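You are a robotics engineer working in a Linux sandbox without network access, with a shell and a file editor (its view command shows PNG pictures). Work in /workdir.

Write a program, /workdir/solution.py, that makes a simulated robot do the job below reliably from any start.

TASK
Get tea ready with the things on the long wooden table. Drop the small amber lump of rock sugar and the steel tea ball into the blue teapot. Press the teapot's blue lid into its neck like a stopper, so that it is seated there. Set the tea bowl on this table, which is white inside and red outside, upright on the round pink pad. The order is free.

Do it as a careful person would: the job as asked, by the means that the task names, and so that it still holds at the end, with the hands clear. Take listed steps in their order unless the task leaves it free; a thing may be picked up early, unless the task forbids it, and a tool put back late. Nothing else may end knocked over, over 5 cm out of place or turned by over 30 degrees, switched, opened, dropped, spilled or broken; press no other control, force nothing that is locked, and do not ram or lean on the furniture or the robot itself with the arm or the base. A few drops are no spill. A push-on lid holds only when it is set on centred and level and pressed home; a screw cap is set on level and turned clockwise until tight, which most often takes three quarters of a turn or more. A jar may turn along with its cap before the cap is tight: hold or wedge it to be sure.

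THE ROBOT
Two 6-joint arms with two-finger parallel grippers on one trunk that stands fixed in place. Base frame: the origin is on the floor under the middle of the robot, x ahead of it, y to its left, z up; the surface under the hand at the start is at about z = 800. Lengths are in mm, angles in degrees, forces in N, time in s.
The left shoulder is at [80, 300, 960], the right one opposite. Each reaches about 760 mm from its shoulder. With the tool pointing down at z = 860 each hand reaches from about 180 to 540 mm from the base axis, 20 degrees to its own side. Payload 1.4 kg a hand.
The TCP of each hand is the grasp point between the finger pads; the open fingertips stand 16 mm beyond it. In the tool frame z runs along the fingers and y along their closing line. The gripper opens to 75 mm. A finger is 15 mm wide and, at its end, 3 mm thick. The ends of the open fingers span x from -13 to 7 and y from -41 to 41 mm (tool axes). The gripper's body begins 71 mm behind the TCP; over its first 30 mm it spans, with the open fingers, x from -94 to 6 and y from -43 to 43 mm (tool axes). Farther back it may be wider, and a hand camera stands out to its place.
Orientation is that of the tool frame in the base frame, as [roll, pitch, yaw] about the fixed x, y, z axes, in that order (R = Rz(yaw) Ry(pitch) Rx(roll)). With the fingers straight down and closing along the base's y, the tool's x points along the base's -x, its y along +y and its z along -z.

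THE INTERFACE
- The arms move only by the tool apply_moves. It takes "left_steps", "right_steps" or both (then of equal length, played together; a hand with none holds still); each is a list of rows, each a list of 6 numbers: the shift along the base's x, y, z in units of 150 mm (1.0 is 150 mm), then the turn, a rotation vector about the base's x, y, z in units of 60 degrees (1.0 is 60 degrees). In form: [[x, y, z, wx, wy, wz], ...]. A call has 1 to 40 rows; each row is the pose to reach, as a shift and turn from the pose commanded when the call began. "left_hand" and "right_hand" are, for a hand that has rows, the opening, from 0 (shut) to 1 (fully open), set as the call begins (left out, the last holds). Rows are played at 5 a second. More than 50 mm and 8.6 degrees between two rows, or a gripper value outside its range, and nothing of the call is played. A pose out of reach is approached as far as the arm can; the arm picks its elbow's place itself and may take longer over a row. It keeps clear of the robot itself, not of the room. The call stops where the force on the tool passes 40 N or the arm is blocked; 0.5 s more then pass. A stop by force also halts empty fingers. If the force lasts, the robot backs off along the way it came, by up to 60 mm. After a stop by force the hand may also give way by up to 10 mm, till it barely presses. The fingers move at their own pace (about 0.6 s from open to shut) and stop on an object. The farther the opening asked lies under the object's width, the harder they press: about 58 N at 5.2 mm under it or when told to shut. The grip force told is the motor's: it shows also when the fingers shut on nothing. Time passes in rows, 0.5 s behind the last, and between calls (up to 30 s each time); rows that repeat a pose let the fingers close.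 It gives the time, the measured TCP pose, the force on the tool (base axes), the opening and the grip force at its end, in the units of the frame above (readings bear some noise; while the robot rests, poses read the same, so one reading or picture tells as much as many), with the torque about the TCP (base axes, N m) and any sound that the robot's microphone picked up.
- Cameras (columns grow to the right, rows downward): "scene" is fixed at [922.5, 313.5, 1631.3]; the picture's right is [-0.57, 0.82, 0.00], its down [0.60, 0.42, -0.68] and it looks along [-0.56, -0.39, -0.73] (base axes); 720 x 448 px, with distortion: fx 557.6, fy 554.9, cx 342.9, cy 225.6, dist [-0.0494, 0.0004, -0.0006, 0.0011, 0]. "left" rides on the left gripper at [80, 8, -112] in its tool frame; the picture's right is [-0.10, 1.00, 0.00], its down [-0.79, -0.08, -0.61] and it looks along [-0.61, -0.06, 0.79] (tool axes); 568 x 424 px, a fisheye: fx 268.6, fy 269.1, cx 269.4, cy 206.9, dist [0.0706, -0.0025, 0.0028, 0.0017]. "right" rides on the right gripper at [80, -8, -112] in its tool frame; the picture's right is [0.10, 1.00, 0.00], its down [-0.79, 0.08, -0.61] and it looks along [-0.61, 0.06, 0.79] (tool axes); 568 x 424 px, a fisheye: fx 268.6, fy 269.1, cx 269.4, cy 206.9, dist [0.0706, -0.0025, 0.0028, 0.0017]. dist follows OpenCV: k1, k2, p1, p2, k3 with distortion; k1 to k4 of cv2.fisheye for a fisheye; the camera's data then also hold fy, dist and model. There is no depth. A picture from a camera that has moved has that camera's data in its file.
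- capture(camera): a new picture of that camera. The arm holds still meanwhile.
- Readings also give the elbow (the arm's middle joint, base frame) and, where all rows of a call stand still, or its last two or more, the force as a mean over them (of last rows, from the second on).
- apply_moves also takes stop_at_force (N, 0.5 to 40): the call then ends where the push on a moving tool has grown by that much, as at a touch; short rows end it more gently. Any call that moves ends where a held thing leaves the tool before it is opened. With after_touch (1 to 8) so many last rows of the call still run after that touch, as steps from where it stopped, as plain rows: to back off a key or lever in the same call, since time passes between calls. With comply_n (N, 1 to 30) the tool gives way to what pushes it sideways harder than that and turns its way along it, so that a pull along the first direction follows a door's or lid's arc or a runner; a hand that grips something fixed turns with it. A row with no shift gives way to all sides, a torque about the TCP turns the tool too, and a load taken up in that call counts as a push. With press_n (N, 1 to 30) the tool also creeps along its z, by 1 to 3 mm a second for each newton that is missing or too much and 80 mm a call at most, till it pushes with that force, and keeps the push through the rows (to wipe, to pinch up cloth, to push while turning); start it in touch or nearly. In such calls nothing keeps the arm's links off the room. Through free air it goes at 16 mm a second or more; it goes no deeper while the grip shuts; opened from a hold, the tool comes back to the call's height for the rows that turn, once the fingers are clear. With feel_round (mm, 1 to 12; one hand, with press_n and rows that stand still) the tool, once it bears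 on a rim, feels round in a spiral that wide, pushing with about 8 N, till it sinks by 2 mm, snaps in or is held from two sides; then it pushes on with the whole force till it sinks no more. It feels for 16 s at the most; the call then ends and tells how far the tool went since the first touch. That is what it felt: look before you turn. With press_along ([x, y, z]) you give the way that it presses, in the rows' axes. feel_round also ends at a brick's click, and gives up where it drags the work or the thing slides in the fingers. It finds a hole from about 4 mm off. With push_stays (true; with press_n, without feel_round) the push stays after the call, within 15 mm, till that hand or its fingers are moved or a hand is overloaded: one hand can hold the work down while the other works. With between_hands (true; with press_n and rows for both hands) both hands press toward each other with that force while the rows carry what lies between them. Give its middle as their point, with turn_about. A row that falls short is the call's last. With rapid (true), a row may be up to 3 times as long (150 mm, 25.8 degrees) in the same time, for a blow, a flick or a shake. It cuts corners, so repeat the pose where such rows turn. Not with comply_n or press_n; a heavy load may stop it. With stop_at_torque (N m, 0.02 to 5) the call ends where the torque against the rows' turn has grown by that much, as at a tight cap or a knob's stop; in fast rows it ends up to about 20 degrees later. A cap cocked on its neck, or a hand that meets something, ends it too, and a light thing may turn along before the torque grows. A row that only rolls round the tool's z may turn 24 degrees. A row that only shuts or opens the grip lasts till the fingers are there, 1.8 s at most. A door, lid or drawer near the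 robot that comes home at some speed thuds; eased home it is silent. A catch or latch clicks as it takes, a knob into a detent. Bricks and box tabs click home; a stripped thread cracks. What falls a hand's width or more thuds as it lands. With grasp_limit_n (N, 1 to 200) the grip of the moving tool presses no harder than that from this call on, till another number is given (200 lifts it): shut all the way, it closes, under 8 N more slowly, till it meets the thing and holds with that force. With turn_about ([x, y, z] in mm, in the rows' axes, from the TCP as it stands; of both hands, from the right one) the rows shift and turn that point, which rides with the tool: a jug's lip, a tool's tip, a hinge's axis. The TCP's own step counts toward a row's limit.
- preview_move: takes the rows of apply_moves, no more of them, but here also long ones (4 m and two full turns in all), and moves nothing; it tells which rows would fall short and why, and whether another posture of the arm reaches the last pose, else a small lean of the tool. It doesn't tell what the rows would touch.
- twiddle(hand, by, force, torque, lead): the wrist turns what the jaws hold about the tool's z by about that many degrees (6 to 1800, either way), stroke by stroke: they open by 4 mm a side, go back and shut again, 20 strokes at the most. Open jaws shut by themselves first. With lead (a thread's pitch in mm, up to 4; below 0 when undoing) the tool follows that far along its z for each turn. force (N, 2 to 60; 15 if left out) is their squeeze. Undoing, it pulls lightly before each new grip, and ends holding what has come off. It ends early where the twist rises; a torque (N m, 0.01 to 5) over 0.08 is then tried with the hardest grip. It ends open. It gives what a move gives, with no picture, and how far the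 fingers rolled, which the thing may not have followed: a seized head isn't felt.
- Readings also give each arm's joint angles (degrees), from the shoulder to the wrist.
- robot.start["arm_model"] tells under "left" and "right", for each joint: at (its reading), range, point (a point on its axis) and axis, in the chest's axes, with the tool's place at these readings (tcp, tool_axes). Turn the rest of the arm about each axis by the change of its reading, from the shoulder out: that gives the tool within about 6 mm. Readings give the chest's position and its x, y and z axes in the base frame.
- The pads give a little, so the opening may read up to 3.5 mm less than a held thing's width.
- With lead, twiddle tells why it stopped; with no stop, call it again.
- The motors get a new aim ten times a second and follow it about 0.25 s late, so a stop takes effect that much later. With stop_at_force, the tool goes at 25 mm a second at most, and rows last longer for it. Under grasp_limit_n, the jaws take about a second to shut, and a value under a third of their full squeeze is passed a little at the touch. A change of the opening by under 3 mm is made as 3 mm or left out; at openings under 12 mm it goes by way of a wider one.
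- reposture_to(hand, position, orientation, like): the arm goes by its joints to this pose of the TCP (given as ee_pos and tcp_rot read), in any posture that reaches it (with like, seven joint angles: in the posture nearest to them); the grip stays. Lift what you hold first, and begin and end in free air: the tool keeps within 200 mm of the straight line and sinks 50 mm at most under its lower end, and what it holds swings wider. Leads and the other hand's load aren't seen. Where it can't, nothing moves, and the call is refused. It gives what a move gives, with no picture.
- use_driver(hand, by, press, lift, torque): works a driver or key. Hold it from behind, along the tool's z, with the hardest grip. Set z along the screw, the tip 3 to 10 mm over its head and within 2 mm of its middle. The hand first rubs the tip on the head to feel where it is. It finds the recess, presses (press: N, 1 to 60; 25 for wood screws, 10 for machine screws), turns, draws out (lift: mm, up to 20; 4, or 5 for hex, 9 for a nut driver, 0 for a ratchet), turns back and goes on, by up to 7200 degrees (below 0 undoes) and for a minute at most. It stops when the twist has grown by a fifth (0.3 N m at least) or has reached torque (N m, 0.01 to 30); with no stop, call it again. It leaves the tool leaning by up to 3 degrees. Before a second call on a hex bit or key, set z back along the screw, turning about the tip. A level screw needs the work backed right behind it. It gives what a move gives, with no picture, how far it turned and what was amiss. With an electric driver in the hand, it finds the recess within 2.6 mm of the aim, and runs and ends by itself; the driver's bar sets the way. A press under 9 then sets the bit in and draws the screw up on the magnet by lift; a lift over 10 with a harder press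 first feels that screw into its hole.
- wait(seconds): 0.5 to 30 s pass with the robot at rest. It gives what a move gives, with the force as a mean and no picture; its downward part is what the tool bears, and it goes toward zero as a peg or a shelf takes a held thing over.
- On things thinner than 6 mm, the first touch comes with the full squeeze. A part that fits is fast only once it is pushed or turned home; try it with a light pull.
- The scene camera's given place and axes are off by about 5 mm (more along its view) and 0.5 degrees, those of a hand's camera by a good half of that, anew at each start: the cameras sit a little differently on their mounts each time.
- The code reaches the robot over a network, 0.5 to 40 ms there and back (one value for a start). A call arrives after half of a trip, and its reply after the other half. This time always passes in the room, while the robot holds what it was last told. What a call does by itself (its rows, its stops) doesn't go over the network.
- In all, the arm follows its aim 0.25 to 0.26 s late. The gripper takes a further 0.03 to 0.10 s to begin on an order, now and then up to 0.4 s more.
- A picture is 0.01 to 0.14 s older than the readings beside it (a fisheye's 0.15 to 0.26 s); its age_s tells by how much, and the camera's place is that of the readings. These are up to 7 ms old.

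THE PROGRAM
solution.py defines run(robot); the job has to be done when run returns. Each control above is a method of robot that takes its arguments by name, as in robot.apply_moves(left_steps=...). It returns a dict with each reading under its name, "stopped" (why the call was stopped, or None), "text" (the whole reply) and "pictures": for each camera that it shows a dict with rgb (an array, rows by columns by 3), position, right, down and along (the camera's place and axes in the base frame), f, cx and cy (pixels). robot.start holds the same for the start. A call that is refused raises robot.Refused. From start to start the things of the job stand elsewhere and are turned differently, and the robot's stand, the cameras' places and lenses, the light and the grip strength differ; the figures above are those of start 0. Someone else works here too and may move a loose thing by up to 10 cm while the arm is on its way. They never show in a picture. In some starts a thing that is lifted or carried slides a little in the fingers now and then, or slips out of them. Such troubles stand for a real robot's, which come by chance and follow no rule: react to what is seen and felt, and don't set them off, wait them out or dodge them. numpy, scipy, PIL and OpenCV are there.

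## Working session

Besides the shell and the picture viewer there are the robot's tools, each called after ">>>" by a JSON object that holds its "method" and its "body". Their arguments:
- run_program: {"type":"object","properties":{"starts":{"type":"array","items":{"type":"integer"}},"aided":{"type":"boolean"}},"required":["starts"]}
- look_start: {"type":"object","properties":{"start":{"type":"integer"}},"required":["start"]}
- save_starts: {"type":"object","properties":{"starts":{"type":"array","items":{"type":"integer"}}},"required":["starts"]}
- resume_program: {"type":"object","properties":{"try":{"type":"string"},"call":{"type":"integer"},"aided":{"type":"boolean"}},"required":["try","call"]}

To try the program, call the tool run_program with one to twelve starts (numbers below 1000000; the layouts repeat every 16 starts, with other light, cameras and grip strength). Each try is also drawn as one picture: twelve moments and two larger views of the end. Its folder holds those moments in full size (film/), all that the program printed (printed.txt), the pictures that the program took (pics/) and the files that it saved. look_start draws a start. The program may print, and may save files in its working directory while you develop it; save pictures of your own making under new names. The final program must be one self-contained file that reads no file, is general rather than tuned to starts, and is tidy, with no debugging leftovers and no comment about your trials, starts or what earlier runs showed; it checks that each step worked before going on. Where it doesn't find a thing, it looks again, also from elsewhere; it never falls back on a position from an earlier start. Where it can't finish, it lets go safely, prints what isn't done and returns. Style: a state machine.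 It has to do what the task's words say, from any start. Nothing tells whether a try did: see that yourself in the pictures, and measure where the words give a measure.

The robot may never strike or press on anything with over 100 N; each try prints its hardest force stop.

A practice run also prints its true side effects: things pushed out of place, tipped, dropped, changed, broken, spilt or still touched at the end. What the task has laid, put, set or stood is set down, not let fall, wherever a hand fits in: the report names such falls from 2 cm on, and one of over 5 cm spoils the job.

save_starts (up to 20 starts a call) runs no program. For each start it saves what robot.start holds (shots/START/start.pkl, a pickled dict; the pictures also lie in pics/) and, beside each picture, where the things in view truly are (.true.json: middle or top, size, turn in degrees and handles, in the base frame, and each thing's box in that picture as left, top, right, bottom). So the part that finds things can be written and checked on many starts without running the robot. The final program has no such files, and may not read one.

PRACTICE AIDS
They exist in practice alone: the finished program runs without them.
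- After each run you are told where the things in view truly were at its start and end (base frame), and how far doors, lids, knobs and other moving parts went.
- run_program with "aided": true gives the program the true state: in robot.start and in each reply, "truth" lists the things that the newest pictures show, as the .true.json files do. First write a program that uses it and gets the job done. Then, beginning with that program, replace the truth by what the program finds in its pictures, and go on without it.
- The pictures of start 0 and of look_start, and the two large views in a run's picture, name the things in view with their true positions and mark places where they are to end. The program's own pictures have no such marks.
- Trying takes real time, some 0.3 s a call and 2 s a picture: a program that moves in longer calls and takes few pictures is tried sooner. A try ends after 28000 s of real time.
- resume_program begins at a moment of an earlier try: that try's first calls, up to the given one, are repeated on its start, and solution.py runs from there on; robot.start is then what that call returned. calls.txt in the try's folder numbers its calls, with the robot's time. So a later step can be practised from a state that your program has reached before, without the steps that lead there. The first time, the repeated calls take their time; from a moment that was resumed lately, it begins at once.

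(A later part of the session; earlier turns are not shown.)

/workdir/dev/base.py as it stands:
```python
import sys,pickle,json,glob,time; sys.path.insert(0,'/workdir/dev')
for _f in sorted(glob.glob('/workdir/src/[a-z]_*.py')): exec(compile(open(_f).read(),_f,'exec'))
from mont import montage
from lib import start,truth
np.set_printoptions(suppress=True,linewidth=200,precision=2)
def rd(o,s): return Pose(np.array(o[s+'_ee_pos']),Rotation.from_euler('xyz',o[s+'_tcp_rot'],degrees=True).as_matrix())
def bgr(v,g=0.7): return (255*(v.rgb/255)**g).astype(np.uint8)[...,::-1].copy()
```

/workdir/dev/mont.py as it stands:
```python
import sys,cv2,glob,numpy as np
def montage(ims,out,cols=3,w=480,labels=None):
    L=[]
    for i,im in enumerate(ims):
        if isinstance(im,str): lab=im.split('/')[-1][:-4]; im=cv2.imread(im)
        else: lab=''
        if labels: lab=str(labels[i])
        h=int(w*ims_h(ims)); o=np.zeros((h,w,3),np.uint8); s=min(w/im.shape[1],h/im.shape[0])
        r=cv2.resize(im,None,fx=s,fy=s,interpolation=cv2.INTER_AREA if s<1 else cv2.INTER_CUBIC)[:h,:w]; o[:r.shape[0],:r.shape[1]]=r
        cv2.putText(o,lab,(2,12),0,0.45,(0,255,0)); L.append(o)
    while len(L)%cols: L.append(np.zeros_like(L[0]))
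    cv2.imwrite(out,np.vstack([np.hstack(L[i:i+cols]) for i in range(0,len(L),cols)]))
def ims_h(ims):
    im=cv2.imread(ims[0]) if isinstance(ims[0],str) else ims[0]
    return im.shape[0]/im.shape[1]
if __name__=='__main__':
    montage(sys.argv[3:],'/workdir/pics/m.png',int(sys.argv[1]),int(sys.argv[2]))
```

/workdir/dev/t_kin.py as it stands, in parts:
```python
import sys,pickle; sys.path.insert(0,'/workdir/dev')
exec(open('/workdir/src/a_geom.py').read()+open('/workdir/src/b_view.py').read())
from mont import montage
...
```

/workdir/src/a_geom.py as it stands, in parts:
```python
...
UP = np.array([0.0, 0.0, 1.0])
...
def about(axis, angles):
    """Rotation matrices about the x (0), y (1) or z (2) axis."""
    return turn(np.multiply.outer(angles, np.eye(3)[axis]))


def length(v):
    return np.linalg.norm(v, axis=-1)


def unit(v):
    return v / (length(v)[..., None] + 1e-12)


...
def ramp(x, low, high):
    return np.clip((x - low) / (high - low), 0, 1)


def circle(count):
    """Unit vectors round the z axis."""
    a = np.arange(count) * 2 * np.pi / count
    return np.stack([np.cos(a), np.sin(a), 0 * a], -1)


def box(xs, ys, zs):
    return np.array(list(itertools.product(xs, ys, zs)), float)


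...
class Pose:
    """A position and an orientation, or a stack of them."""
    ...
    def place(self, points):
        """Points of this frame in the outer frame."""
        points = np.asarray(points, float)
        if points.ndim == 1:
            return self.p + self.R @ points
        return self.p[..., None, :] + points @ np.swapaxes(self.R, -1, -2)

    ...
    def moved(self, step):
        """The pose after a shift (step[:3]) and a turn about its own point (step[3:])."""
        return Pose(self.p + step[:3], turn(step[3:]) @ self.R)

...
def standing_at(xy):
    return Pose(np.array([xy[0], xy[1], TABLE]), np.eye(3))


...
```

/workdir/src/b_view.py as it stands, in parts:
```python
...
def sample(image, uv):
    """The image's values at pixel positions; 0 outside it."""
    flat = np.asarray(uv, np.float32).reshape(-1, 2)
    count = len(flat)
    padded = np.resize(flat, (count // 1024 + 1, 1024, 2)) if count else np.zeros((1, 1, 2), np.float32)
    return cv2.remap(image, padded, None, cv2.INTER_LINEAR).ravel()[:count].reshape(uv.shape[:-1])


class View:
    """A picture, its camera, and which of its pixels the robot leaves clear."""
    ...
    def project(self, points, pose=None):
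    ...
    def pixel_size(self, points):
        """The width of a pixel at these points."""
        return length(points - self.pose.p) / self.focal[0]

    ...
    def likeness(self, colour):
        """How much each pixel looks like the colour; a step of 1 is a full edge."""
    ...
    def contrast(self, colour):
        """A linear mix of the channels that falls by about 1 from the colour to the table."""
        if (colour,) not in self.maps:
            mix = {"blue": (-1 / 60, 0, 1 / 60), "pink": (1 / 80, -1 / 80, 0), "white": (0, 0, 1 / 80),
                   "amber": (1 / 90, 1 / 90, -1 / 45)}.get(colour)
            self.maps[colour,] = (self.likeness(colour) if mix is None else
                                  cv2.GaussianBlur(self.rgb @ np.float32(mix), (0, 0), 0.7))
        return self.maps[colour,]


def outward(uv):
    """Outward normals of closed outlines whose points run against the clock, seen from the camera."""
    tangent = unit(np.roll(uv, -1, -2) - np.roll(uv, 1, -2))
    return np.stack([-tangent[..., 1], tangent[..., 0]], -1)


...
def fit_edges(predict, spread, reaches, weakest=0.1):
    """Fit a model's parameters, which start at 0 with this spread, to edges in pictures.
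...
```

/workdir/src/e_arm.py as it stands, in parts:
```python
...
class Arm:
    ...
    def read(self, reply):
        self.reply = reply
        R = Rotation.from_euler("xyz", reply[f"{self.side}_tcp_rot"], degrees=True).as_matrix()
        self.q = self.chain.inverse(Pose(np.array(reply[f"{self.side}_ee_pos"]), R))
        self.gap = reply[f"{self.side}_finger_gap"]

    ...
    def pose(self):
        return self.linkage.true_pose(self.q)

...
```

>>> {"method": "run_program", "body": {"starts": [0,3,4,5,6,7,8,9,10,11,12,13], "aided": true}}

```text
start 0: the program ran to its end; ended at 18 s after 13 calls; force stops 0; side effects: none; picture: runs/011_start0/film.png
truly, at the start (base frame, mm): rock sugar lump middle [497.0, 245.0, 808.0], turned -77.0 degrees; teapot middle [492.0, 55.0, 858.0], turned -89.0 degrees; filled tea ball middle [381.0, 189.0, 832.0], turned 103.0 degrees; teapot lid middle [406.0, -188.0, 827.0], turned 71.0 degrees; tea bowl middle [327.0, 73.0, 827.0], turned 141.0 degrees; quilted pot pad middle [740.0, -115.0, 807.0]
truly, at the end (base frame, mm): rock sugar lump middle [497.0, 245.0, 808.0], turned -77.0 degrees; teapot middle [492.0, 55.0, 858.0], turned -89.0 degrees; filled tea ball middle [381.0, 189.0, 832.0], turned 103.0 degrees; teapot lid middle [406.0, -188.0, 827.0], turned 71.0 degrees; tea bowl middle [327.0, 73.0, 827.0], turned 141.0 degrees; quilted pot pad middle [740.0, -115.0, 807.0]

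start 3: the program ran to its end; ended at 18 s after 13 calls; force stops 0; side effects: none; picture: runs/011_start3/film.png
truly, at the start (base frame, mm): rock sugar lump middle [587.0, 213.0, 808.0], turned 61.0 degrees; teapot middle [446.0, 46.0, 858.0], turned 89.0 degrees; filled tea ball middle [477.0, 294.0, 832.0], turned -102.0 degrees; teapot lid middle [451.0, -220.0, 827.0], turned -122.0 degrees; tea bowl middle [290.0, 90.0, 827.0], turned 90.0 degrees; quilted pot pad middle [690.0, -15.0, 807.0]
truly, at the end (base frame, mm): rock sugar lump middle [587.0, 213.0, 808.0], turned 61.0 degrees; teapot middle [446.0, 46.0, 858.0], turned 89.0 degrees; filled tea ball middle [477.0, 294.0, 832.0], turned -102.0 degrees; teapot lid middle [451.0, -220.0, 827.0], turned -122.0 degrees; tea bowl middle [290.0, 90.0, 827.0], turned 90.0 degrees; quilted pot pad middle [690.0, -15.0, 807.0]

start 4: the program ran to its end; ended at 18 s after 13 calls; force stops 0; side effects: none; picture: runs/011_start4/film.png
truly, at the start (base frame, mm): rock sugar lump middle [656.0, 36.0, 808.0], turned 118.0 degrees; teapot middle [520.0, -254.0, 858.0], turned 90.0 degrees; filled tea ball middle [424.0, -67.0, 832.0], turned 21.0 degrees; teapot lid middle [416.0, -463.0, 827.0], turned -119.0 degrees; tea bowl middle [390.0, -258.0, 827.0], turned 90.0 degrees; quilted pot pad middle [790.0, -265.0, 807.0]
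truly, at the end (base frame, mm): rock sugar lump middle [656.0, 36.0, 808.0], turned 118.0 degrees; teapot middle [520.0, -254.0, 858.0], turned 90.0 degrees; filled tea ball middle [424.0, -67.0, 832.0], turned 21.0 degrees; teapot lid middle [416.0, -463.0, 827.0], turned -119.0 degrees; tea bowl middle [390.0, -258.0, 827.0], turned 90.0 degrees; quilted pot pad middle [790.0, -265.0, 807.0]

start 5: the program ran to its end; ended at 18 s after 13 calls; force stops 0; side effects: none; picture: runs/011_start5/film.png
truly, at the start (base frame, mm): rock sugar lump middle [477.0, 270.0, 808.0], turned -93.0 degrees; teapot middle [420.0, 29.0, 858.0], turned 90.0 degrees; filled tea ball middle [399.0, 262.0, 832.0], turned 36.0 degrees; teapot lid middle [445.0, -259.0, 827.0], turned 44.0 degrees; tea bowl middle [269.0, -73.0, 827.0], turned 171.0 degrees; quilted pot pad middle [690.0, -65.0, 807.0]
truly, at the end (base frame, mm): rock sugar lump middle [477.0, 270.0, 808.0], turned -93.0 degrees; teapot middle [420.0, 29.0, 858.0], turned 90.0 degrees; filled tea ball middle [399.0, 262.0, 832.0], turned 36.0 degrees; teapot lid middle [445.0, -259.0, 827.0], turned 44.0 degrees; tea bowl middle [269.0, -73.0, 827.0], turned 171.0 degrees; quilted pot pad middle [690.0, -65.0, 807.0]

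start 6: the program ran to its end; ended at 18 s after 13 calls; force stops 0; side effects: none; picture: runs/011_start6/film.png
truly, at the start (base frame, mm): rock sugar lump middle [595.0, 346.0, 808.0], turned -85.0 degrees; teapot middle [435.0, 153.0, 858.0], turned 96.0 degrees; filled tea ball middle [478.0, 320.0, 832.0], turned -176.0 degrees; teapot lid middle [400.0, -214.0, 827.0], turned 36.0 degrees; tea bowl middle [290.0, 125.0, 827.0], turned 90.0 degrees; quilted pot pad middle [690.0, 35.0, 807.0]
truly, at the end (base frame, mm): rock sugar lump middle [595.0, 346.0, 808.0], turned -85.0 degrees; teapot middle [435.0, 153.0, 858.0], turned 96.0 degrees; filled tea ball middle [478.0, 320.0, 832.0], turned -176.0 degrees; teapot lid middle [400.0, -214.0, 827.0], turned 36.0 degrees; tea bowl middle [290.0, 125.0, 827.0], turned 90.0 degrees; quilted pot pad middle [690.0, 35.0, 807.0]

start 7: the program ran to its end; ended at 18 s after 13 calls; force stops 0; side effects: none; picture: runs/011_start7/film.png
truly, at the start (base frame, mm): rock sugar lump middle [382.0, 350.0, 808.0], turned 149.0 degrees; teapot middle [420.0, 193.0, 858.0], turned 90.0 degrees; filled tea ball middle [367.0, 425.0, 832.0], turned -147.0 degrees; teapot lid middle [437.0, -163.0, 827.0], turned 58.0 degrees; tea bowl middle [276.0, 150.0, 827.0], turned 2.0 degrees; quilted pot pad middle [690.0, 35.0, 807.0]
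truly, at the end (base frame, mm): rock sugar lump middle [382.0, 350.0, 808.0], turned 149.0 degrees; teapot middle [420.0, 193.0, 858.0], turned 90.0 degrees; filled tea ball middle [367.0, 425.0, 832.0], turned -147.0 degrees; teapot lid middle [437.0, -163.0, 827.0], turned 58.0 degrees; tea bowl middle [276.0, 150.0, 827.0], turned 2.0 degrees; quilted pot pad middle [690.0, 35.0, 807.0]

start 8: the program ran to its end; ended at 18 s after 13 calls; force stops 0; side effects: none; picture: runs/011_start8/film.png
truly, at the start (base frame, mm): rock sugar lump middle [559.0, 279.0, 808.0], turned -59.0 degrees; teapot middle [470.0, 75.0, 858.0], turned 90.0 degrees; filled tea ball middle [453.0, 267.0, 832.0], turned 100.0 degrees; teapot lid middle [446.0, -112.0, 827.0], turned 163.0 degrees; tea bowl middle [328.0, 91.0, 827.0], turned 100.0 degrees; quilted pot pad middle [740.0, 85.0, 807.0]
truly, at the end (base frame, mm): rock sugar lump middle [559.0, 279.0, 808.0], turned -59.0 degrees; teapot middle [470.0, 75.0, 858.0], turned 90.0 degrees; filled tea ball middle [453.0, 267.0, 832.0], turned 100.0 degrees; teapot lid middle [446.0, -112.0, 827.0], turned 163.0 degrees; tea bowl middle [328.0, 91.0, 827.0], turned 100.0 degrees; quilted pot pad middle [740.0, 85.0, 807.0]

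start 9: the program ran to its end; ended at 20 s after 13 calls; force stops 0; side effects: none; picture: runs/011_start9/film.png
truly, at the start (base frame, mm): rock sugar lump middle [476.0, 378.0, 808.0], turned 57.0 degrees; teapot middle [420.0, 69.0, 858.0], turned 90.0 degrees; filled tea ball middle [276.0, 220.0, 832.0], turned -25.0 degrees; teapot lid middle [490.0, -155.0, 827.0], turned 136.0 degrees; tea bowl middle [280.0, 99.0, 827.0], turned 89.0 degrees; quilted pot pad middle [690.0, 135.0, 807.0]
truly, at the end (base frame, mm): rock sugar lump middle [476.0, 378.0, 808.0], turned 57.0 degrees; teapot middle [420.0, 69.0, 858.0], turned 90.0 degrees; filled tea ball middle [276.0, 220.0, 832.0], turned -25.0 degrees; teapot lid middle [490.0, -155.0, 827.0], turned 136.0 degrees; tea bowl middle [280.0, 99.0, 827.0], turned 89.0 degrees; quilted pot pad middle [690.0, 135.0, 807.0]

start 10: the program ran to its end; ended at 21 s after 13 calls; force stops 0; side effects: none; picture: runs/011_start10/film.png
truly, at the start (base frame, mm): rock sugar lump middle [577.0, 429.0, 808.0], turned -85.0 degrees; teapot middle [436.0, 133.0, 858.0], turned 93.0 degrees; filled tea ball middle [435.0, 441.0, 832.0], turned -58.0 degrees; teapot lid middle [427.0, -192.0, 827.0], turned -131.0 degrees; tea bowl middle [272.0, 82.0, 827.0], turned -1.0 degrees; quilted pot pad middle [690.0, -15.0, 807.0]
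truly, at the end (base frame, mm): rock sugar lump middle [577.0, 429.0, 808.0], turned -85.0 degrees; teapot middle [436.0, 133.0, 858.0], turned 93.0 degrees; filled tea ball middle [435.0, 441.0, 832.0], turned -58.0 degrees; teapot lid middle [427.0, -192.0, 827.0], turned -131.0 degrees; tea bowl middle [272.0, 82.0, 827.0], turned -1.0 degrees; quilted pot pad middle [690.0, -15.0, 807.0]

start 11: the program ran to its end; ended at 18 s after 13 calls; force stops 0; side effects: none; picture: runs/011_start11/film.png
truly, at the start (base frame, mm): rock sugar lump middle [411.0, 401.0, 808.0], turned 82.0 degrees; teapot middle [420.0, 95.0, 858.0], turned 90.0 degrees; filled tea ball middle [407.0, 293.0, 832.0], turned -11.0 degrees; teapot lid middle [455.0, -95.0, 827.0], turned 0.0 degrees; tea bowl middle [267.0, 78.0, 827.0], turned 80.0 degrees; quilted pot pad middle [690.0, -15.0, 807.0]
truly, at the end (base frame, mm): rock sugar lump middle [411.0, 401.0, 808.0], turned 82.0 degrees; teapot middle [420.0, 95.0, 858.0], turned 90.0 degrees; filled tea ball middle [407.0, 293.0, 832.0], turned -11.0 degrees; teapot lid middle [455.0, -95.0, 827.0], turned 0.0 degrees; tea bowl middle [267.0, 78.0, 827.0], turned 80.0 degrees; quilted pot pad middle [690.0, -15.0, 807.0]

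start 12: the program ran to its end; ended at 18 s after 13 calls; force stops 0; side effects: none; picture: runs/011_start12/film.png
truly, at the start (base frame, mm): rock sugar lump middle [529.0, 464.0, 808.0], turned 42.0 degrees; teapot middle [520.0, 187.0, 858.0], turned 90.0 degrees; filled tea ball middle [496.0, 347.0, 832.0], turned -109.0 degrees; teapot lid middle [415.0, 12.0, 827.0], turned 178.0 degrees; tea bowl middle [390.0, 183.0, 827.0], turned 90.0 degrees; quilted pot pad middle [790.0, 235.0, 807.0]
truly, at the end (base frame, mm): rock sugar lump middle [529.0, 464.0, 808.0], turned 42.0 degrees; teapot middle [520.0, 187.0, 858.0], turned 90.0 degrees; filled tea ball middle [496.0, 347.0, 832.0], turned -109.0 degrees; teapot lid middle [415.0, 12.0, 827.0], turned 178.0 degrees; tea bowl middle [390.0, 183.0, 827.0], turned 90.0 degrees; quilted pot pad middle [790.0, 235.0, 807.0]

start 13: the program ran to its end; ended at 18 s after 13 calls; force stops 0; side effects: none; picture: runs/011_start13/film.png
truly, at the start (base frame, mm): rock sugar lump middle [508.0, 69.0, 808.0], turned -145.0 degrees; teapot middle [482.0, -121.0, 858.0], turned 87.0 degrees; filled tea ball middle [350.0, -33.0, 832.0], turned 117.0 degrees; teapot lid middle [517.0, -410.0, 827.0], turned 29.0 degrees; tea bowl middle [318.0, -164.0, 827.0], turned -78.0 degrees; quilted pot pad middle [740.0, -115.0, 807.0]
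truly, at the end (base frame, mm): rock sugar lump middle [508.0, 69.0, 808.0], turned -145.0 degrees; teapot middle [481.0, -200.0, 858.0], turned 86.0 degrees; filled tea ball middle [350.0, -33.0, 832.0], turned 117.0 degrees; teapot lid middle [517.0, -410.0, 827.0], turned 29.0 degrees; tea bowl middle [318.0, -164.0, 827.0], turned -78.0 degrees; quilted pot pad middle [740.0, -115.0, 807.0]
```

>>> {"method": "run_program", "body": {"starts": [14,15,17,18,20,22,23,26,28,31,41,43], "aided": true}}

```text
start 14: the program ran to its end; ended at 18 s after 13 calls; force stops 0; side effects: none; picture: runs/012_start14/film.png
truly, at the start (base frame, mm): rock sugar lump middle [631.0, 336.0, 808.0], turned -141.0 degrees; teapot middle [481.0, 79.0, 858.0], turned -88.0 degrees; filled tea ball middle [330.0, 190.0, 832.0], turned -114.0 degrees; teapot lid middle [465.0, -172.0, 827.0], turned -143.0 degrees; tea bowl middle [315.0, 53.0, 827.0], turned -3.0 degrees; quilted pot pad middle [740.0, 85.0, 807.0]
truly, at the end (base frame, mm): rock sugar lump middle [631.0, 336.0, 808.0], turned -141.0 degrees; teapot middle [481.0, 79.0, 858.0], turned -88.0 degrees; filled tea ball middle [330.0, 190.0, 832.0], turned -114.0 degrees; teapot lid middle [465.0, -172.0, 827.0], turned -143.0 degrees; tea bowl middle [315.0, 53.0, 827.0], turned -3.0 degrees; quilted pot pad middle [740.0, 85.0, 807.0]

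start 15: the program ran to its end; ended at 18 s after 13 calls; force stops 0; side effects: none; picture: runs/012_start15/film.png
truly, at the start (base frame, mm): rock sugar lump middle [358.0, 361.0, 808.0], turned -19.0 degrees; teapot middle [420.0, 122.0, 858.0], turned 90.0 degrees; filled tea ball middle [465.0, 361.0, 832.0], turned 49.0 degrees; teapot lid middle [442.0, -137.0, 827.0], turned -80.0 degrees; tea bowl middle [278.0, 140.0, 827.0], turned 179.0 degrees; quilted pot pad middle [690.0, 35.0, 807.0]
truly, at the end (base frame, mm): rock sugar lump middle [358.0, 361.0, 808.0], turned -19.0 degrees; teapot middle [400.0, 33.0, 858.0], turned 91.0 degrees; filled tea ball middle [465.0, 361.0, 832.0], turned 49.0 degrees; teapot lid middle [442.0, -137.0, 827.0], turned -80.0 degrees; tea bowl middle [278.0, 140.0, 827.0], turned 179.0 degrees; quilted pot pad middle [690.0, 35.0, 807.0]

start 17: the program ran to its end; ended at 18 s after 13 calls; force stops 0; side effects: none; picture: runs/012_start17/film.png
truly, at the start (base frame, mm): rock sugar lump middle [526.0, 119.0, 808.0], turned -22.0 degrees; teapot middle [470.0, -130.0, 858.0], turned 90.0 degrees; filled tea ball middle [427.0, 188.0, 832.0], turned 170.0 degrees; teapot lid middle [489.0, -327.0, 827.0], turned 50.0 degrees; tea bowl middle [337.0, -71.0, 827.0], turned -90.0 degrees; quilted pot pad middle [740.0, -115.0, 807.0]
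truly, at the end (base frame, mm): rock sugar lump middle [526.0, 119.0, 808.0], turned -22.0 degrees; teapot middle [470.0, -130.0, 858.0], turned 90.0 degrees; filled tea ball middle [427.0, 188.0, 832.0], turned 170.0 degrees; teapot lid middle [489.0, -327.0, 827.0], turned 50.0 degrees; tea bowl middle [337.0, -71.0, 827.0], turned -90.0 degrees; quilted pot pad middle [740.0, -115.0, 807.0]

start 18: the program ran to its end; ended at 18 s after 13 calls; force stops 0; side effects: none; picture: runs/012_start18/film.png
truly, at the start (base frame, mm): rock sugar lump middle [438.0, 73.0, 808.0], turned 68.0 degrees; teapot middle [466.0, -118.0, 858.0], turned -96.0 degrees; filled tea ball middle [292.0, 78.0, 832.0], turned 172.0 degrees; teapot lid middle [571.0, -446.0, 827.0], turned -96.0 degrees; tea bowl middle [318.0, -95.0, 827.0], turned 86.0 degrees; quilted pot pad middle [740.0, -215.0, 807.0]
truly, at the end (base frame, mm): rock sugar lump middle [438.0, 73.0, 808.0], turned 68.0 degrees; teapot middle [466.0, -118.0, 858.0], turned -96.0 degrees; filled tea ball middle [292.0, 78.0, 832.0], turned 172.0 degrees; teapot lid middle [571.0, -446.0, 827.0], turned -96.0 degrees; tea bowl middle [318.0, -95.0, 827.0], turned 86.0 degrees; quilted pot pad middle [740.0, -215.0, 807.0]

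start 20: the program ran to its end; ended at 18 s after 13 calls; force stops 0; side effects: none; picture: runs/012_start20/film.png
truly, at the start (base frame, mm): rock sugar lump middle [656.0, 36.0, 808.0], turned 118.0 degrees; teapot middle [520.0, -254.0, 858.0], turned 90.0 degrees; filled tea ball middle [424.0, -67.0, 832.0], turned 21.0 degrees; teapot lid middle [416.0, -463.0, 827.0], turned -119.0 degrees; tea bowl middle [390.0, -258.0, 827.0], turned 90.0 degrees; quilted pot pad middle [790.0, -265.0, 807.0]
truly, at the end (base frame, mm): rock sugar lump middle [656.0, 36.0, 808.0], turned 118.0 degrees; teapot middle [520.0, -254.0, 858.0], turned 90.0 degrees; filled tea ball middle [424.0, -67.0, 832.0], turned 21.0 degrees; teapot lid middle [416.0, -463.0, 827.0], turned -119.0 degrees; tea bowl middle [390.0, -258.0, 827.0], turned 90.0 degrees; quilted pot pad middle [790.0, -265.0, 807.0]

start 22: the program ran to its end; ended at 18 s after 13 calls; force stops 0; side effects: none; picture: runs/012_start22/film.png
truly, at the start (base frame, mm): rock sugar lump middle [595.0, 346.0, 808.0], turned -85.0 degrees; teapot middle [435.0, 153.0, 858.0], turned 96.0 degrees; filled tea ball middle [478.0, 320.0, 832.0], turned -176.0 degrees; teapot lid middle [400.0, -214.0, 827.0], turned 36.0 degrees; tea bowl middle [290.0, 125.0, 827.0], turned 90.0 degrees; quilted pot pad middle [690.0, 35.0, 807.0]
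truly, at the end (base frame, mm): rock sugar lump middle [595.0, 346.0, 808.0], turned -85.0 degrees; teapot middle [435.0, 153.0, 858.0], turned 96.0 degrees; filled tea ball middle [478.0, 320.0, 832.0], turned -176.0 degrees; teapot lid middle [400.0, -214.0, 827.0], turned 36.0 degrees; tea bowl middle [290.0, 125.0, 827.0], turned 90.0 degrees; quilted pot pad middle [690.0, 35.0, 807.0]

start 23: the program ran to its end; ended at 18 s after 13 calls; force stops 0; side effects: none; picture: runs/012_start23/film.png
truly, at the start (base frame, mm): rock sugar lump middle [382.0, 350.0, 808.0], turned 149.0 degrees; teapot middle [420.0, 193.0, 858.0], turned 90.0 degrees; filled tea ball middle [367.0, 425.0, 832.0], turned -147.0 degrees; teapot lid middle [437.0, -163.0, 827.0], turned 58.0 degrees; tea bowl middle [276.0, 150.0, 827.0], turned 2.0 degrees; quilted pot pad middle [690.0, 35.0, 807.0]
truly, at the end (base frame, mm): rock sugar lump middle [382.0, 350.0, 808.0], turned 149.0 degrees; teapot middle [420.0, 193.0, 858.0], turned 90.0 degrees; filled tea ball middle [367.0, 425.0, 832.0], turned -147.0 degrees; teapot lid middle [437.0, -163.0, 827.0], turned 58.0 degrees; tea bowl middle [276.0, 150.0, 827.0], turned 2.0 degrees; quilted pot pad middle [690.0, 35.0, 807.0]

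start 26: the program ran to its end; ended at 21 s after 13 calls; force stops 0; side effects: none; picture: runs/012_start26/film.png
truly, at the start (base frame, mm): rock sugar lump middle [577.0, 429.0, 808.0], turned -85.0 degrees; teapot middle [436.0, 133.0, 858.0], turned 93.0 degrees; filled tea ball middle [435.0, 441.0, 832.0], turned -58.0 degrees; teapot lid middle [427.0, -192.0, 827.0], turned -131.0 degrees; tea bowl middle [272.0, 82.0, 827.0], turned -1.0 degrees; quilted pot pad middle [690.0, -15.0, 807.0]
truly, at the end (base frame, mm): rock sugar lump middle [577.0, 429.0, 808.0], turned -85.0 degrees; teapot middle [436.0, 133.0, 858.0], turned 93.0 degrees; filled tea ball middle [435.0, 441.0, 832.0], turned -58.0 degrees; teapot lid middle [427.0, -192.0, 827.0], turned -131.0 degrees; tea bowl middle [272.0, 82.0, 827.0], turned -1.0 degrees; quilted pot pad middle [690.0, -15.0, 807.0]

start 28: the program ran to its end; ended at 18 s after 13 calls; force stops 0; side effects: none; picture: runs/012_start28/film.png
truly, at the start (base frame, mm): rock sugar lump middle [529.0, 464.0, 808.0], turned 42.0 degrees; teapot middle [520.0, 187.0, 858.0], turned 90.0 degrees; filled tea ball middle [496.0, 347.0, 832.0], turned -109.0 degrees; teapot lid middle [415.0, 12.0, 827.0], turned 178.0 degrees; tea bowl middle [390.0, 183.0, 827.0], turned 90.0 degrees; quilted pot pad middle [790.0, 235.0, 807.0]
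truly, at the end (base frame, mm): rock sugar lump middle [529.0, 464.0, 808.0], turned 42.0 degrees; teapot middle [520.0, 187.0, 858.0], turned 90.0 degrees; filled tea ball middle [496.0, 347.0, 832.0], turned -109.0 degrees; teapot lid middle [415.0, 12.0, 827.0], turned 178.0 degrees; tea bowl middle [390.0, 183.0, 827.0], turned 90.0 degrees; quilted pot pad middle [790.0, 235.0, 807.0]

start 31: the program ran to its end; ended at 18 s after 13 calls; force stops 0; side effects: none; picture: runs/012_start31/film.png
truly, at the start (base frame, mm): rock sugar lump middle [358.0, 361.0, 808.0], turned -19.0 degrees; teapot middle [420.0, 122.0, 858.0], turned 90.0 degrees; filled tea ball middle [465.0, 361.0, 832.0], turned 49.0 degrees; teapot lid middle [442.0, -137.0, 827.0], turned -80.0 degrees; tea bowl middle [278.0, 140.0, 827.0], turned 179.0 degrees; quilted pot pad middle [690.0, 35.0, 807.0]
truly, at the end (base frame, mm): rock sugar lump middle [358.0, 361.0, 808.0], turned -19.0 degrees; teapot middle [427.0, 191.0, 858.0], turned 91.0 degrees; filled tea ball middle [465.0, 361.0, 832.0], turned 49.0 degrees; teapot lid middle [442.0, -137.0, 827.0], turned -80.0 degrees; tea bowl middle [278.0, 140.0, 827.0], turned 179.0 degrees; quilted pot pad middle [690.0, 35.0, 807.0]

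start 41: the program ran to its end; ended at 20 s after 13 calls; force stops 0; side effects: none; picture: runs/012_start41/film.png
truly, at the start (base frame, mm): rock sugar lump middle [476.0, 378.0, 808.0], turned 57.0 degrees; teapot middle [420.0, 69.0, 858.0], turned 90.0 degrees; filled tea ball middle [276.0, 220.0, 832.0], turned -25.0 degrees; teapot lid middle [490.0, -155.0, 827.0], turned 136.0 degrees; tea bowl middle [280.0, 99.0, 827.0], turned 89.0 degrees; quilted pot pad middle [690.0, 135.0, 807.0]
truly, at the end (base frame, mm): rock sugar lump middle [476.0, 378.0, 808.0], turned 57.0 degrees; teapot middle [420.0, 69.0, 858.0], turned 90.0 degrees; filled tea ball middle [276.0, 220.0, 832.0], turned -25.0 degrees; teapot lid middle [490.0, -155.0, 827.0], turned 136.0 degrees; tea bowl middle [280.0, 99.0, 827.0], turned 89.0 degrees; quilted pot pad middle [690.0, 135.0, 807.0]

start 43: the program ran to its end; ended at 21 s after 13 calls; force stops 0; side effects: none; picture: runs/012_start43/film.png
truly, at the start (base frame, mm): rock sugar lump middle [411.0, 401.0, 808.0], turned 82.0 degrees; teapot middle [420.0, 95.0, 858.0], turned 90.0 degrees; filled tea ball middle [407.0, 293.0, 832.0], turned -11.0 degrees; teapot lid middle [455.0, -95.0, 827.0], turned 0.0 degrees; tea bowl middle [267.0, 78.0, 827.0], turned 80.0 degrees; quilted pot pad middle [690.0, -15.0, 807.0]
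truly, at the end (base frame, mm): rock sugar lump middle [411.0, 401.0, 808.0], turned 82.0 degrees; teapot middle [420.0, 95.0, 858.0], turned 90.0 degrees; filled tea ball middle [407.0, 293.0, 832.0], turned -11.0 degrees; teapot lid middle [455.0, -95.0, 827.0], turned 0.0 degrees; tea bowl middle [267.0, 78.0, 827.0], turned 80.0 degrees; quilted pot pad middle [690.0, -15.0, 807.0]
```

```bash
cd /workdir
cat > dev/t_dims.py <<'EOF'
exec(open('/workdir/dev/base.py').read())
V=[]
for run in ['003_start0','002_start0']:
    L=pickle.load(open(f'/workdir/runs/{run}/log.pkl','rb')); P=pickle.load(open(f'/workdir/runs/{run}/poses.pkl','rb'))
    for i,(p,R,cl) in P.items():
        c=L[i][1]['camera']; v=View(L[i][2]['pictures'][c]); v.pose=Pose(p,R); v.clear=cl; v.tag=f'{run[:3]}_{i}'; v.truth={t['name']:t for t in L[i][2]['truth']['things']} if isinstance(L[i][2]['truth'],dict) else L[i][2]['truth']; V.append(v)
print(V[0].truth)
def crops(name,half,n=12,z=None):
    out=[]
    for v in V:
        T=v.truth; T=T if isinstance(T,dict) else {t['name']:t for t in T}
        if name not in T: continue
        c=np.array(T[name]['centre']); uv=v.project(c); ps=v.pixel_size(c)
        if sample(v.clear,v.project(c+circle(12)*half*.5)).mean()<.7: continue
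        h=half/ps; M=np.array([[150/h,0,150-uv[0]*150/h],[0,150/h,150-uv[1]*150/h]])
        out.append((ps,cv2.warpAffine(bgr(v),M,(300,300),flags=cv2.INTER_CUBIC),v.tag))
    out.sort(key=lambda o:o[0]); return out[:n]
if __name__=='__main__':
    o=crops('teapot',100,12)+crops('teapot lid',55,6)+crops('filled tea ball',42,6)+crops('rock sugar lump',25,6)
    montage([a[1] for a in o],'/workdir/pics/m.png',6,280,[a[2] for a in o])
EOF
rm -f pics/m.png; python3 dev/t_dims.py | cut -c1-300
```

```text
[{'name': 'rock sugar lump', 'centre': [497.0, 245.0, 808.0], 'size': [26.0, 19.0, 16.0], 'yaw': -77.0, 'tilt': 0, 'foot_top_z': [800.0, 816.0]}, {'name': 'teapot', 'centre': [492.0, 55.0, 858.0], 'size': [239.0, 131.0, 116.0], 'yaw': -89.0, 'tilt': 0, 'foot_top_z': [800.0, 916.0]}, {'name': 'filled
```

View /workdir/pics/m.png

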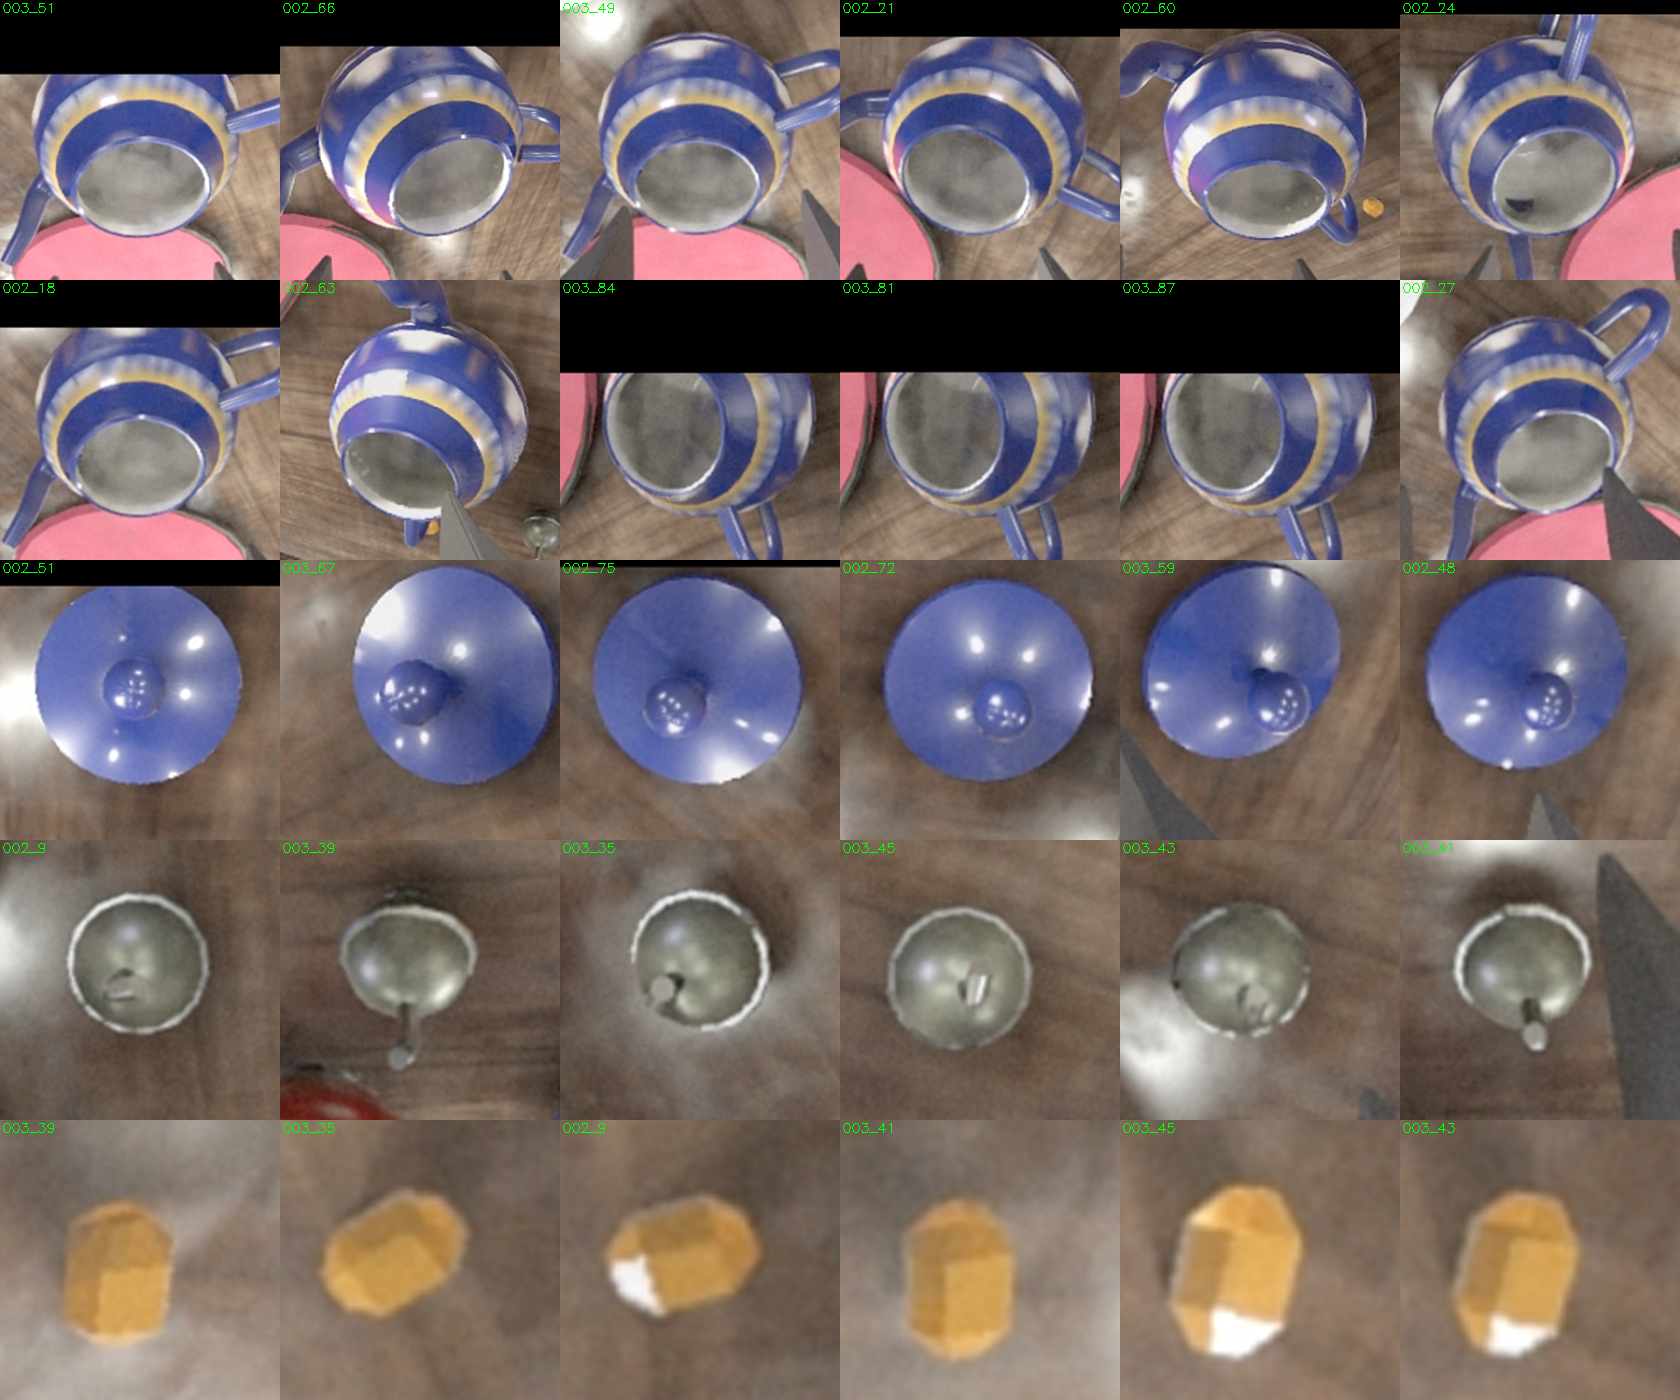

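```bash
cd /workdir; cat > src/d_things.py <<'EOF'
# ---------------------------------------------------------------------------------------------
# The things and their outlines
# ---------------------------------------------------------------------------------------------

@dataclass(frozen=True)
class Outline:
    """The edge of an ellipsoid on a thing's axis, with a colour inside it.  A flat one is a circle.

    A circle painted on a cone shows only where the cone, whose normal rises by slope, faces the eye.
    """
    colour: str
    radii: tuple
    height: float
    slope: float = 90.0

    def points(self, pose, eye, count, grow=0.0):
        centre = pose.place([0, 0, self.height])[..., None, :]
        local = (eye - centre) @ pose.R / self.radii
        toward, far = unit(local), np.maximum(length(local), 1.01)[..., None]
        second = unit(np.cross(toward, [1, 0, 0]))
        ring = circle(count)[:, :1] * np.cross(second, toward) + circle(count)[:, 1:2] * second
        size = np.sqrt(1 - far ** -2) * (1 + grow / self.radii[0])
        return centre + ((toward / far + size * ring) * self.radii) @ pose.R.T

    def shown(self, pose, eye, points):
        slope = np.radians(self.slope)
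        normals = (circle(points.shape[-2]) * np.cos(slope) + UP * np.sin(slope)) @ pose.R.T
        return (self.slope == 90) | (np.sum(normals * unit(eye - points), -1) > 0.2)


@dataclass(eq=False)
class Thing:
    """A thing of the job.  Its profile lists (radius, height); its pose is that of its foot."""
    name: str
    outlines: tuple
    profile: tuple
    pose: Pose = None

    def hull(self, pose=None):
        return (pose or self.pose).place(np.vstack([circle(16) * r + UP * z for r, z in self.profile]))

    def search(self, views, centre, reach):
        """The place within reach of centre where the first outline shows best, and each view's score."""
        outline = self.outlines[0]
        margin = min(0.2 * outline.radii[0] + 2, 13)
        grid = box(*(np.arange(-int(r / margin), int(r / margin) + 1) * margin for r in reach), [0])
        places = Pose(standing_at(centre).p + grid, np.eye(3))
        found, seen = np.zeros((2, len(views), len(grid)))
        for i, (view, clear) in enumerate(views):
            inner, outer = (view.project(outline.points(places, view.pose.p, 12, grow)) for grow in (-margin, margin))
            free = (sample(clear, inner) > 0.99) & (sample(clear, outer) > 0.99)
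            image = view.likeness(outline.colour)
            weight = 1.4 ** (i + 1 - len(views)) * ramp(margin / view.pixel_size(places.p), 0.8, 2.5)
            found[i] = weight * np.mean(free * np.clip(sample(image, inner) - sample(image, outer), -0.3, 1), -1)
            seen[i] = weight * np.mean(free, -1)
        score = found.sum(0) / (seen.sum(0) + 0.2)
        best = score.argmax()
        self.dbg = (places.p, score)
        return places.p[best], score[best], found[:, best] / (seen[:, best] + 0.05)

    def fit(self, views, pose, spread, slack, outlines=None):
        """The pose near this one that fits the views, the share of the outlines seen there, and their length."""
        def predict(x):
            parts = []
            for (view, clear), outline in itertools.product(views, outlines or self.outlines):
                points = outline.points(pose.moved(x), view.pose.p, 60)
                uv = view.project(points)
                parts.append((view.contrast(outline.colour), clear, uv, outward(uv),
                              outline.shown(pose.moved(x), view.pose.p, points)))
            return parts

        reach = max(slack / min(view.pixel_size(pose.p) for view, _ in views), 3)
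        x, share, count = fit_edges(predict, spread, np.round(np.geomspace(reach, 2, 5)))
        return pose.moved(x), share, count / 60


def tea_things():
    return (Thing("pad", (Outline("pink", (158, 158, 3), 13),), ((166, 0), (166, 16))),
            Thing("teapot", (Outline("blue", (65, 65, 55), 55), Outline("blue", (49, 49, 0.1), 95, slope=30),
                             Outline("unblue", (36, 36, 0.1), 113)), ((45, 0), (66, 40), (66, 75), (54, 98), (42, 116))),
            Thing("tea bowl", (Outline("white", (55.5, 55.5, 0.5), 53),), ((25, 0), (46, 25), (58, 54))),
            Thing("lid", (Outline("blue", (41, 41, 2.5), 11.5),), ((34, 0), (42, 10), (42, 17), (20, 25), (11, 54))),
            Thing("tea ball", (Outline("steel", (21, 21, 14), 23),), ((12, 0), (22, 20), (20, 36), (10, 64))),
            Thing("sugar", (Outline("amber", (13.5, 10, 8.5), 8),), ((14, 0), (14, 16))))


EOF
python3 - <<'EOF'
p='/workdir/src/b_view.py'; s=open(p).read()
s=s.replace('''"amber": (1 / 90, 1 / 90, -1 / 45)}''','''"unblue": (1 / 60, 0, -1 / 60), "amber": (1 / 90, 1 / 90, -1 / 45)}''')
open(p,'w').write(s)
EOF
cat > dev/t_dims2.py <<'EOF'
import sys; __name__='x'
exec(open('/workdir/dev/t_dims.py').read().replace('print(V[0].truth)',''))
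pad,pot,bowl,lid,ball,sugar=tea_things()
def go(th,name,k,free,runs=('002','003'),yaw=0):
    o=th.outlines[k]; vs=[]
    for v in V:
        T={t['name']:t for t in v.truth}
        if name in T and v.tag[:3] in runs and v.pixel_size(np.array(T[name]['centre']))<(1.6 if th is pad else 1.1) : vs.append((v,np.array(T[name]['centre'])))
    rr=sorted({v.tag[:3] for v,c in vs})
    def predict(x):
        oo=Outline(o.colour,np.array(o.radii)+[x[0],x[0]+x[3],x[1]],o.height+x[2],o.slope); out=[]
        for v,c in vs:
            j=4+2*rr.index(v.tag[:3]); p=Pose(standing_at(c[:2]+x[j:j+2]).p,about(2,yaw)); P=oo.points(p,v.pose.p,60); uv=v.project(P)
            out.append((v.contrast(o.colour),v.clear,uv,outward(uv),oo.shown(p,v.pose.p,P)))
        return out
    x,sh,n=fit_edges(predict,[3,free[0],3,free[1]]+[4]*2*len(rr),(12,8,6,4,3,2,2,2))
    print(th.name,k,len(vs),'radii',np.array(o.radii)+[x[0],x[0]+x[3],x[1]],'h %.1f'%(o.height+x[2]),'off',x[4:],'share %.2f'%sh,n)
go(pad,'quilted pot pad',0,(.01,.01)); go(pot,'teapot',0,(5,.01)); go(pot,'teapot',1,(.001,.01)); go(pot,'teapot',2,(.001,.01))
go(bowl,'tea bowl',0,(.01,.01)); go(bowl,'tea bowl',0,(.01,3),yaw=141); go(lid,'teapot lid',0,(1,.01)); go(ball,'filled tea ball',0,(4,.01)); go(sugar,'rock sugar lump',0,(2,2),yaw=-77)
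EOF
python3 dev/t_dims2.py
```

```text
pad 0 4 radii [162.89 162.89   3.  ] h 12.4 off [-5.74 -7.93] share 0.45 152
teapot 0 22 radii [66.2  66.2  73.43] h 56.4 off [-4.12  1.08 -6.92  1.6 ] share 0.51 916
teapot 1 22 radii [47.81 47.81  0.1 ] h 100.0 off [-3.43  0.53 -5.21  0.52] share 0.88 447
teapot 2 22 radii [34.57 34.57  0.1 ] h 115.7 off [-3.4   0.41 -5.04  0.48] share 0.82 874
tea bowl 0 24 radii [57.05 57.05  0.5 ] h 51.9 off [-3.27 -2.35 -5.08 -2.16] share 0.92 566
tea bowl 0 24 radii [57.1  56.95  0.5 ] h 51.9 off [-3.23 -2.32 -5.02 -2.15] share 0.92 563
lid 0 22 radii [40.87 40.87  4.01] h 12.6 off [-5.12 -2.32 -6.89 -3.13] share 0.80 560
tea ball 0 27 radii [22.06 22.06 12.53] h 20.3 off [-2.53 -2.52 -4.01 -2.73] share 0.57 993
sugar 0 13 radii [13.47  9.12  7.68] h 8.1 off [-1.95 -3.06 -3.01 -3.83] share 0.77 452
```

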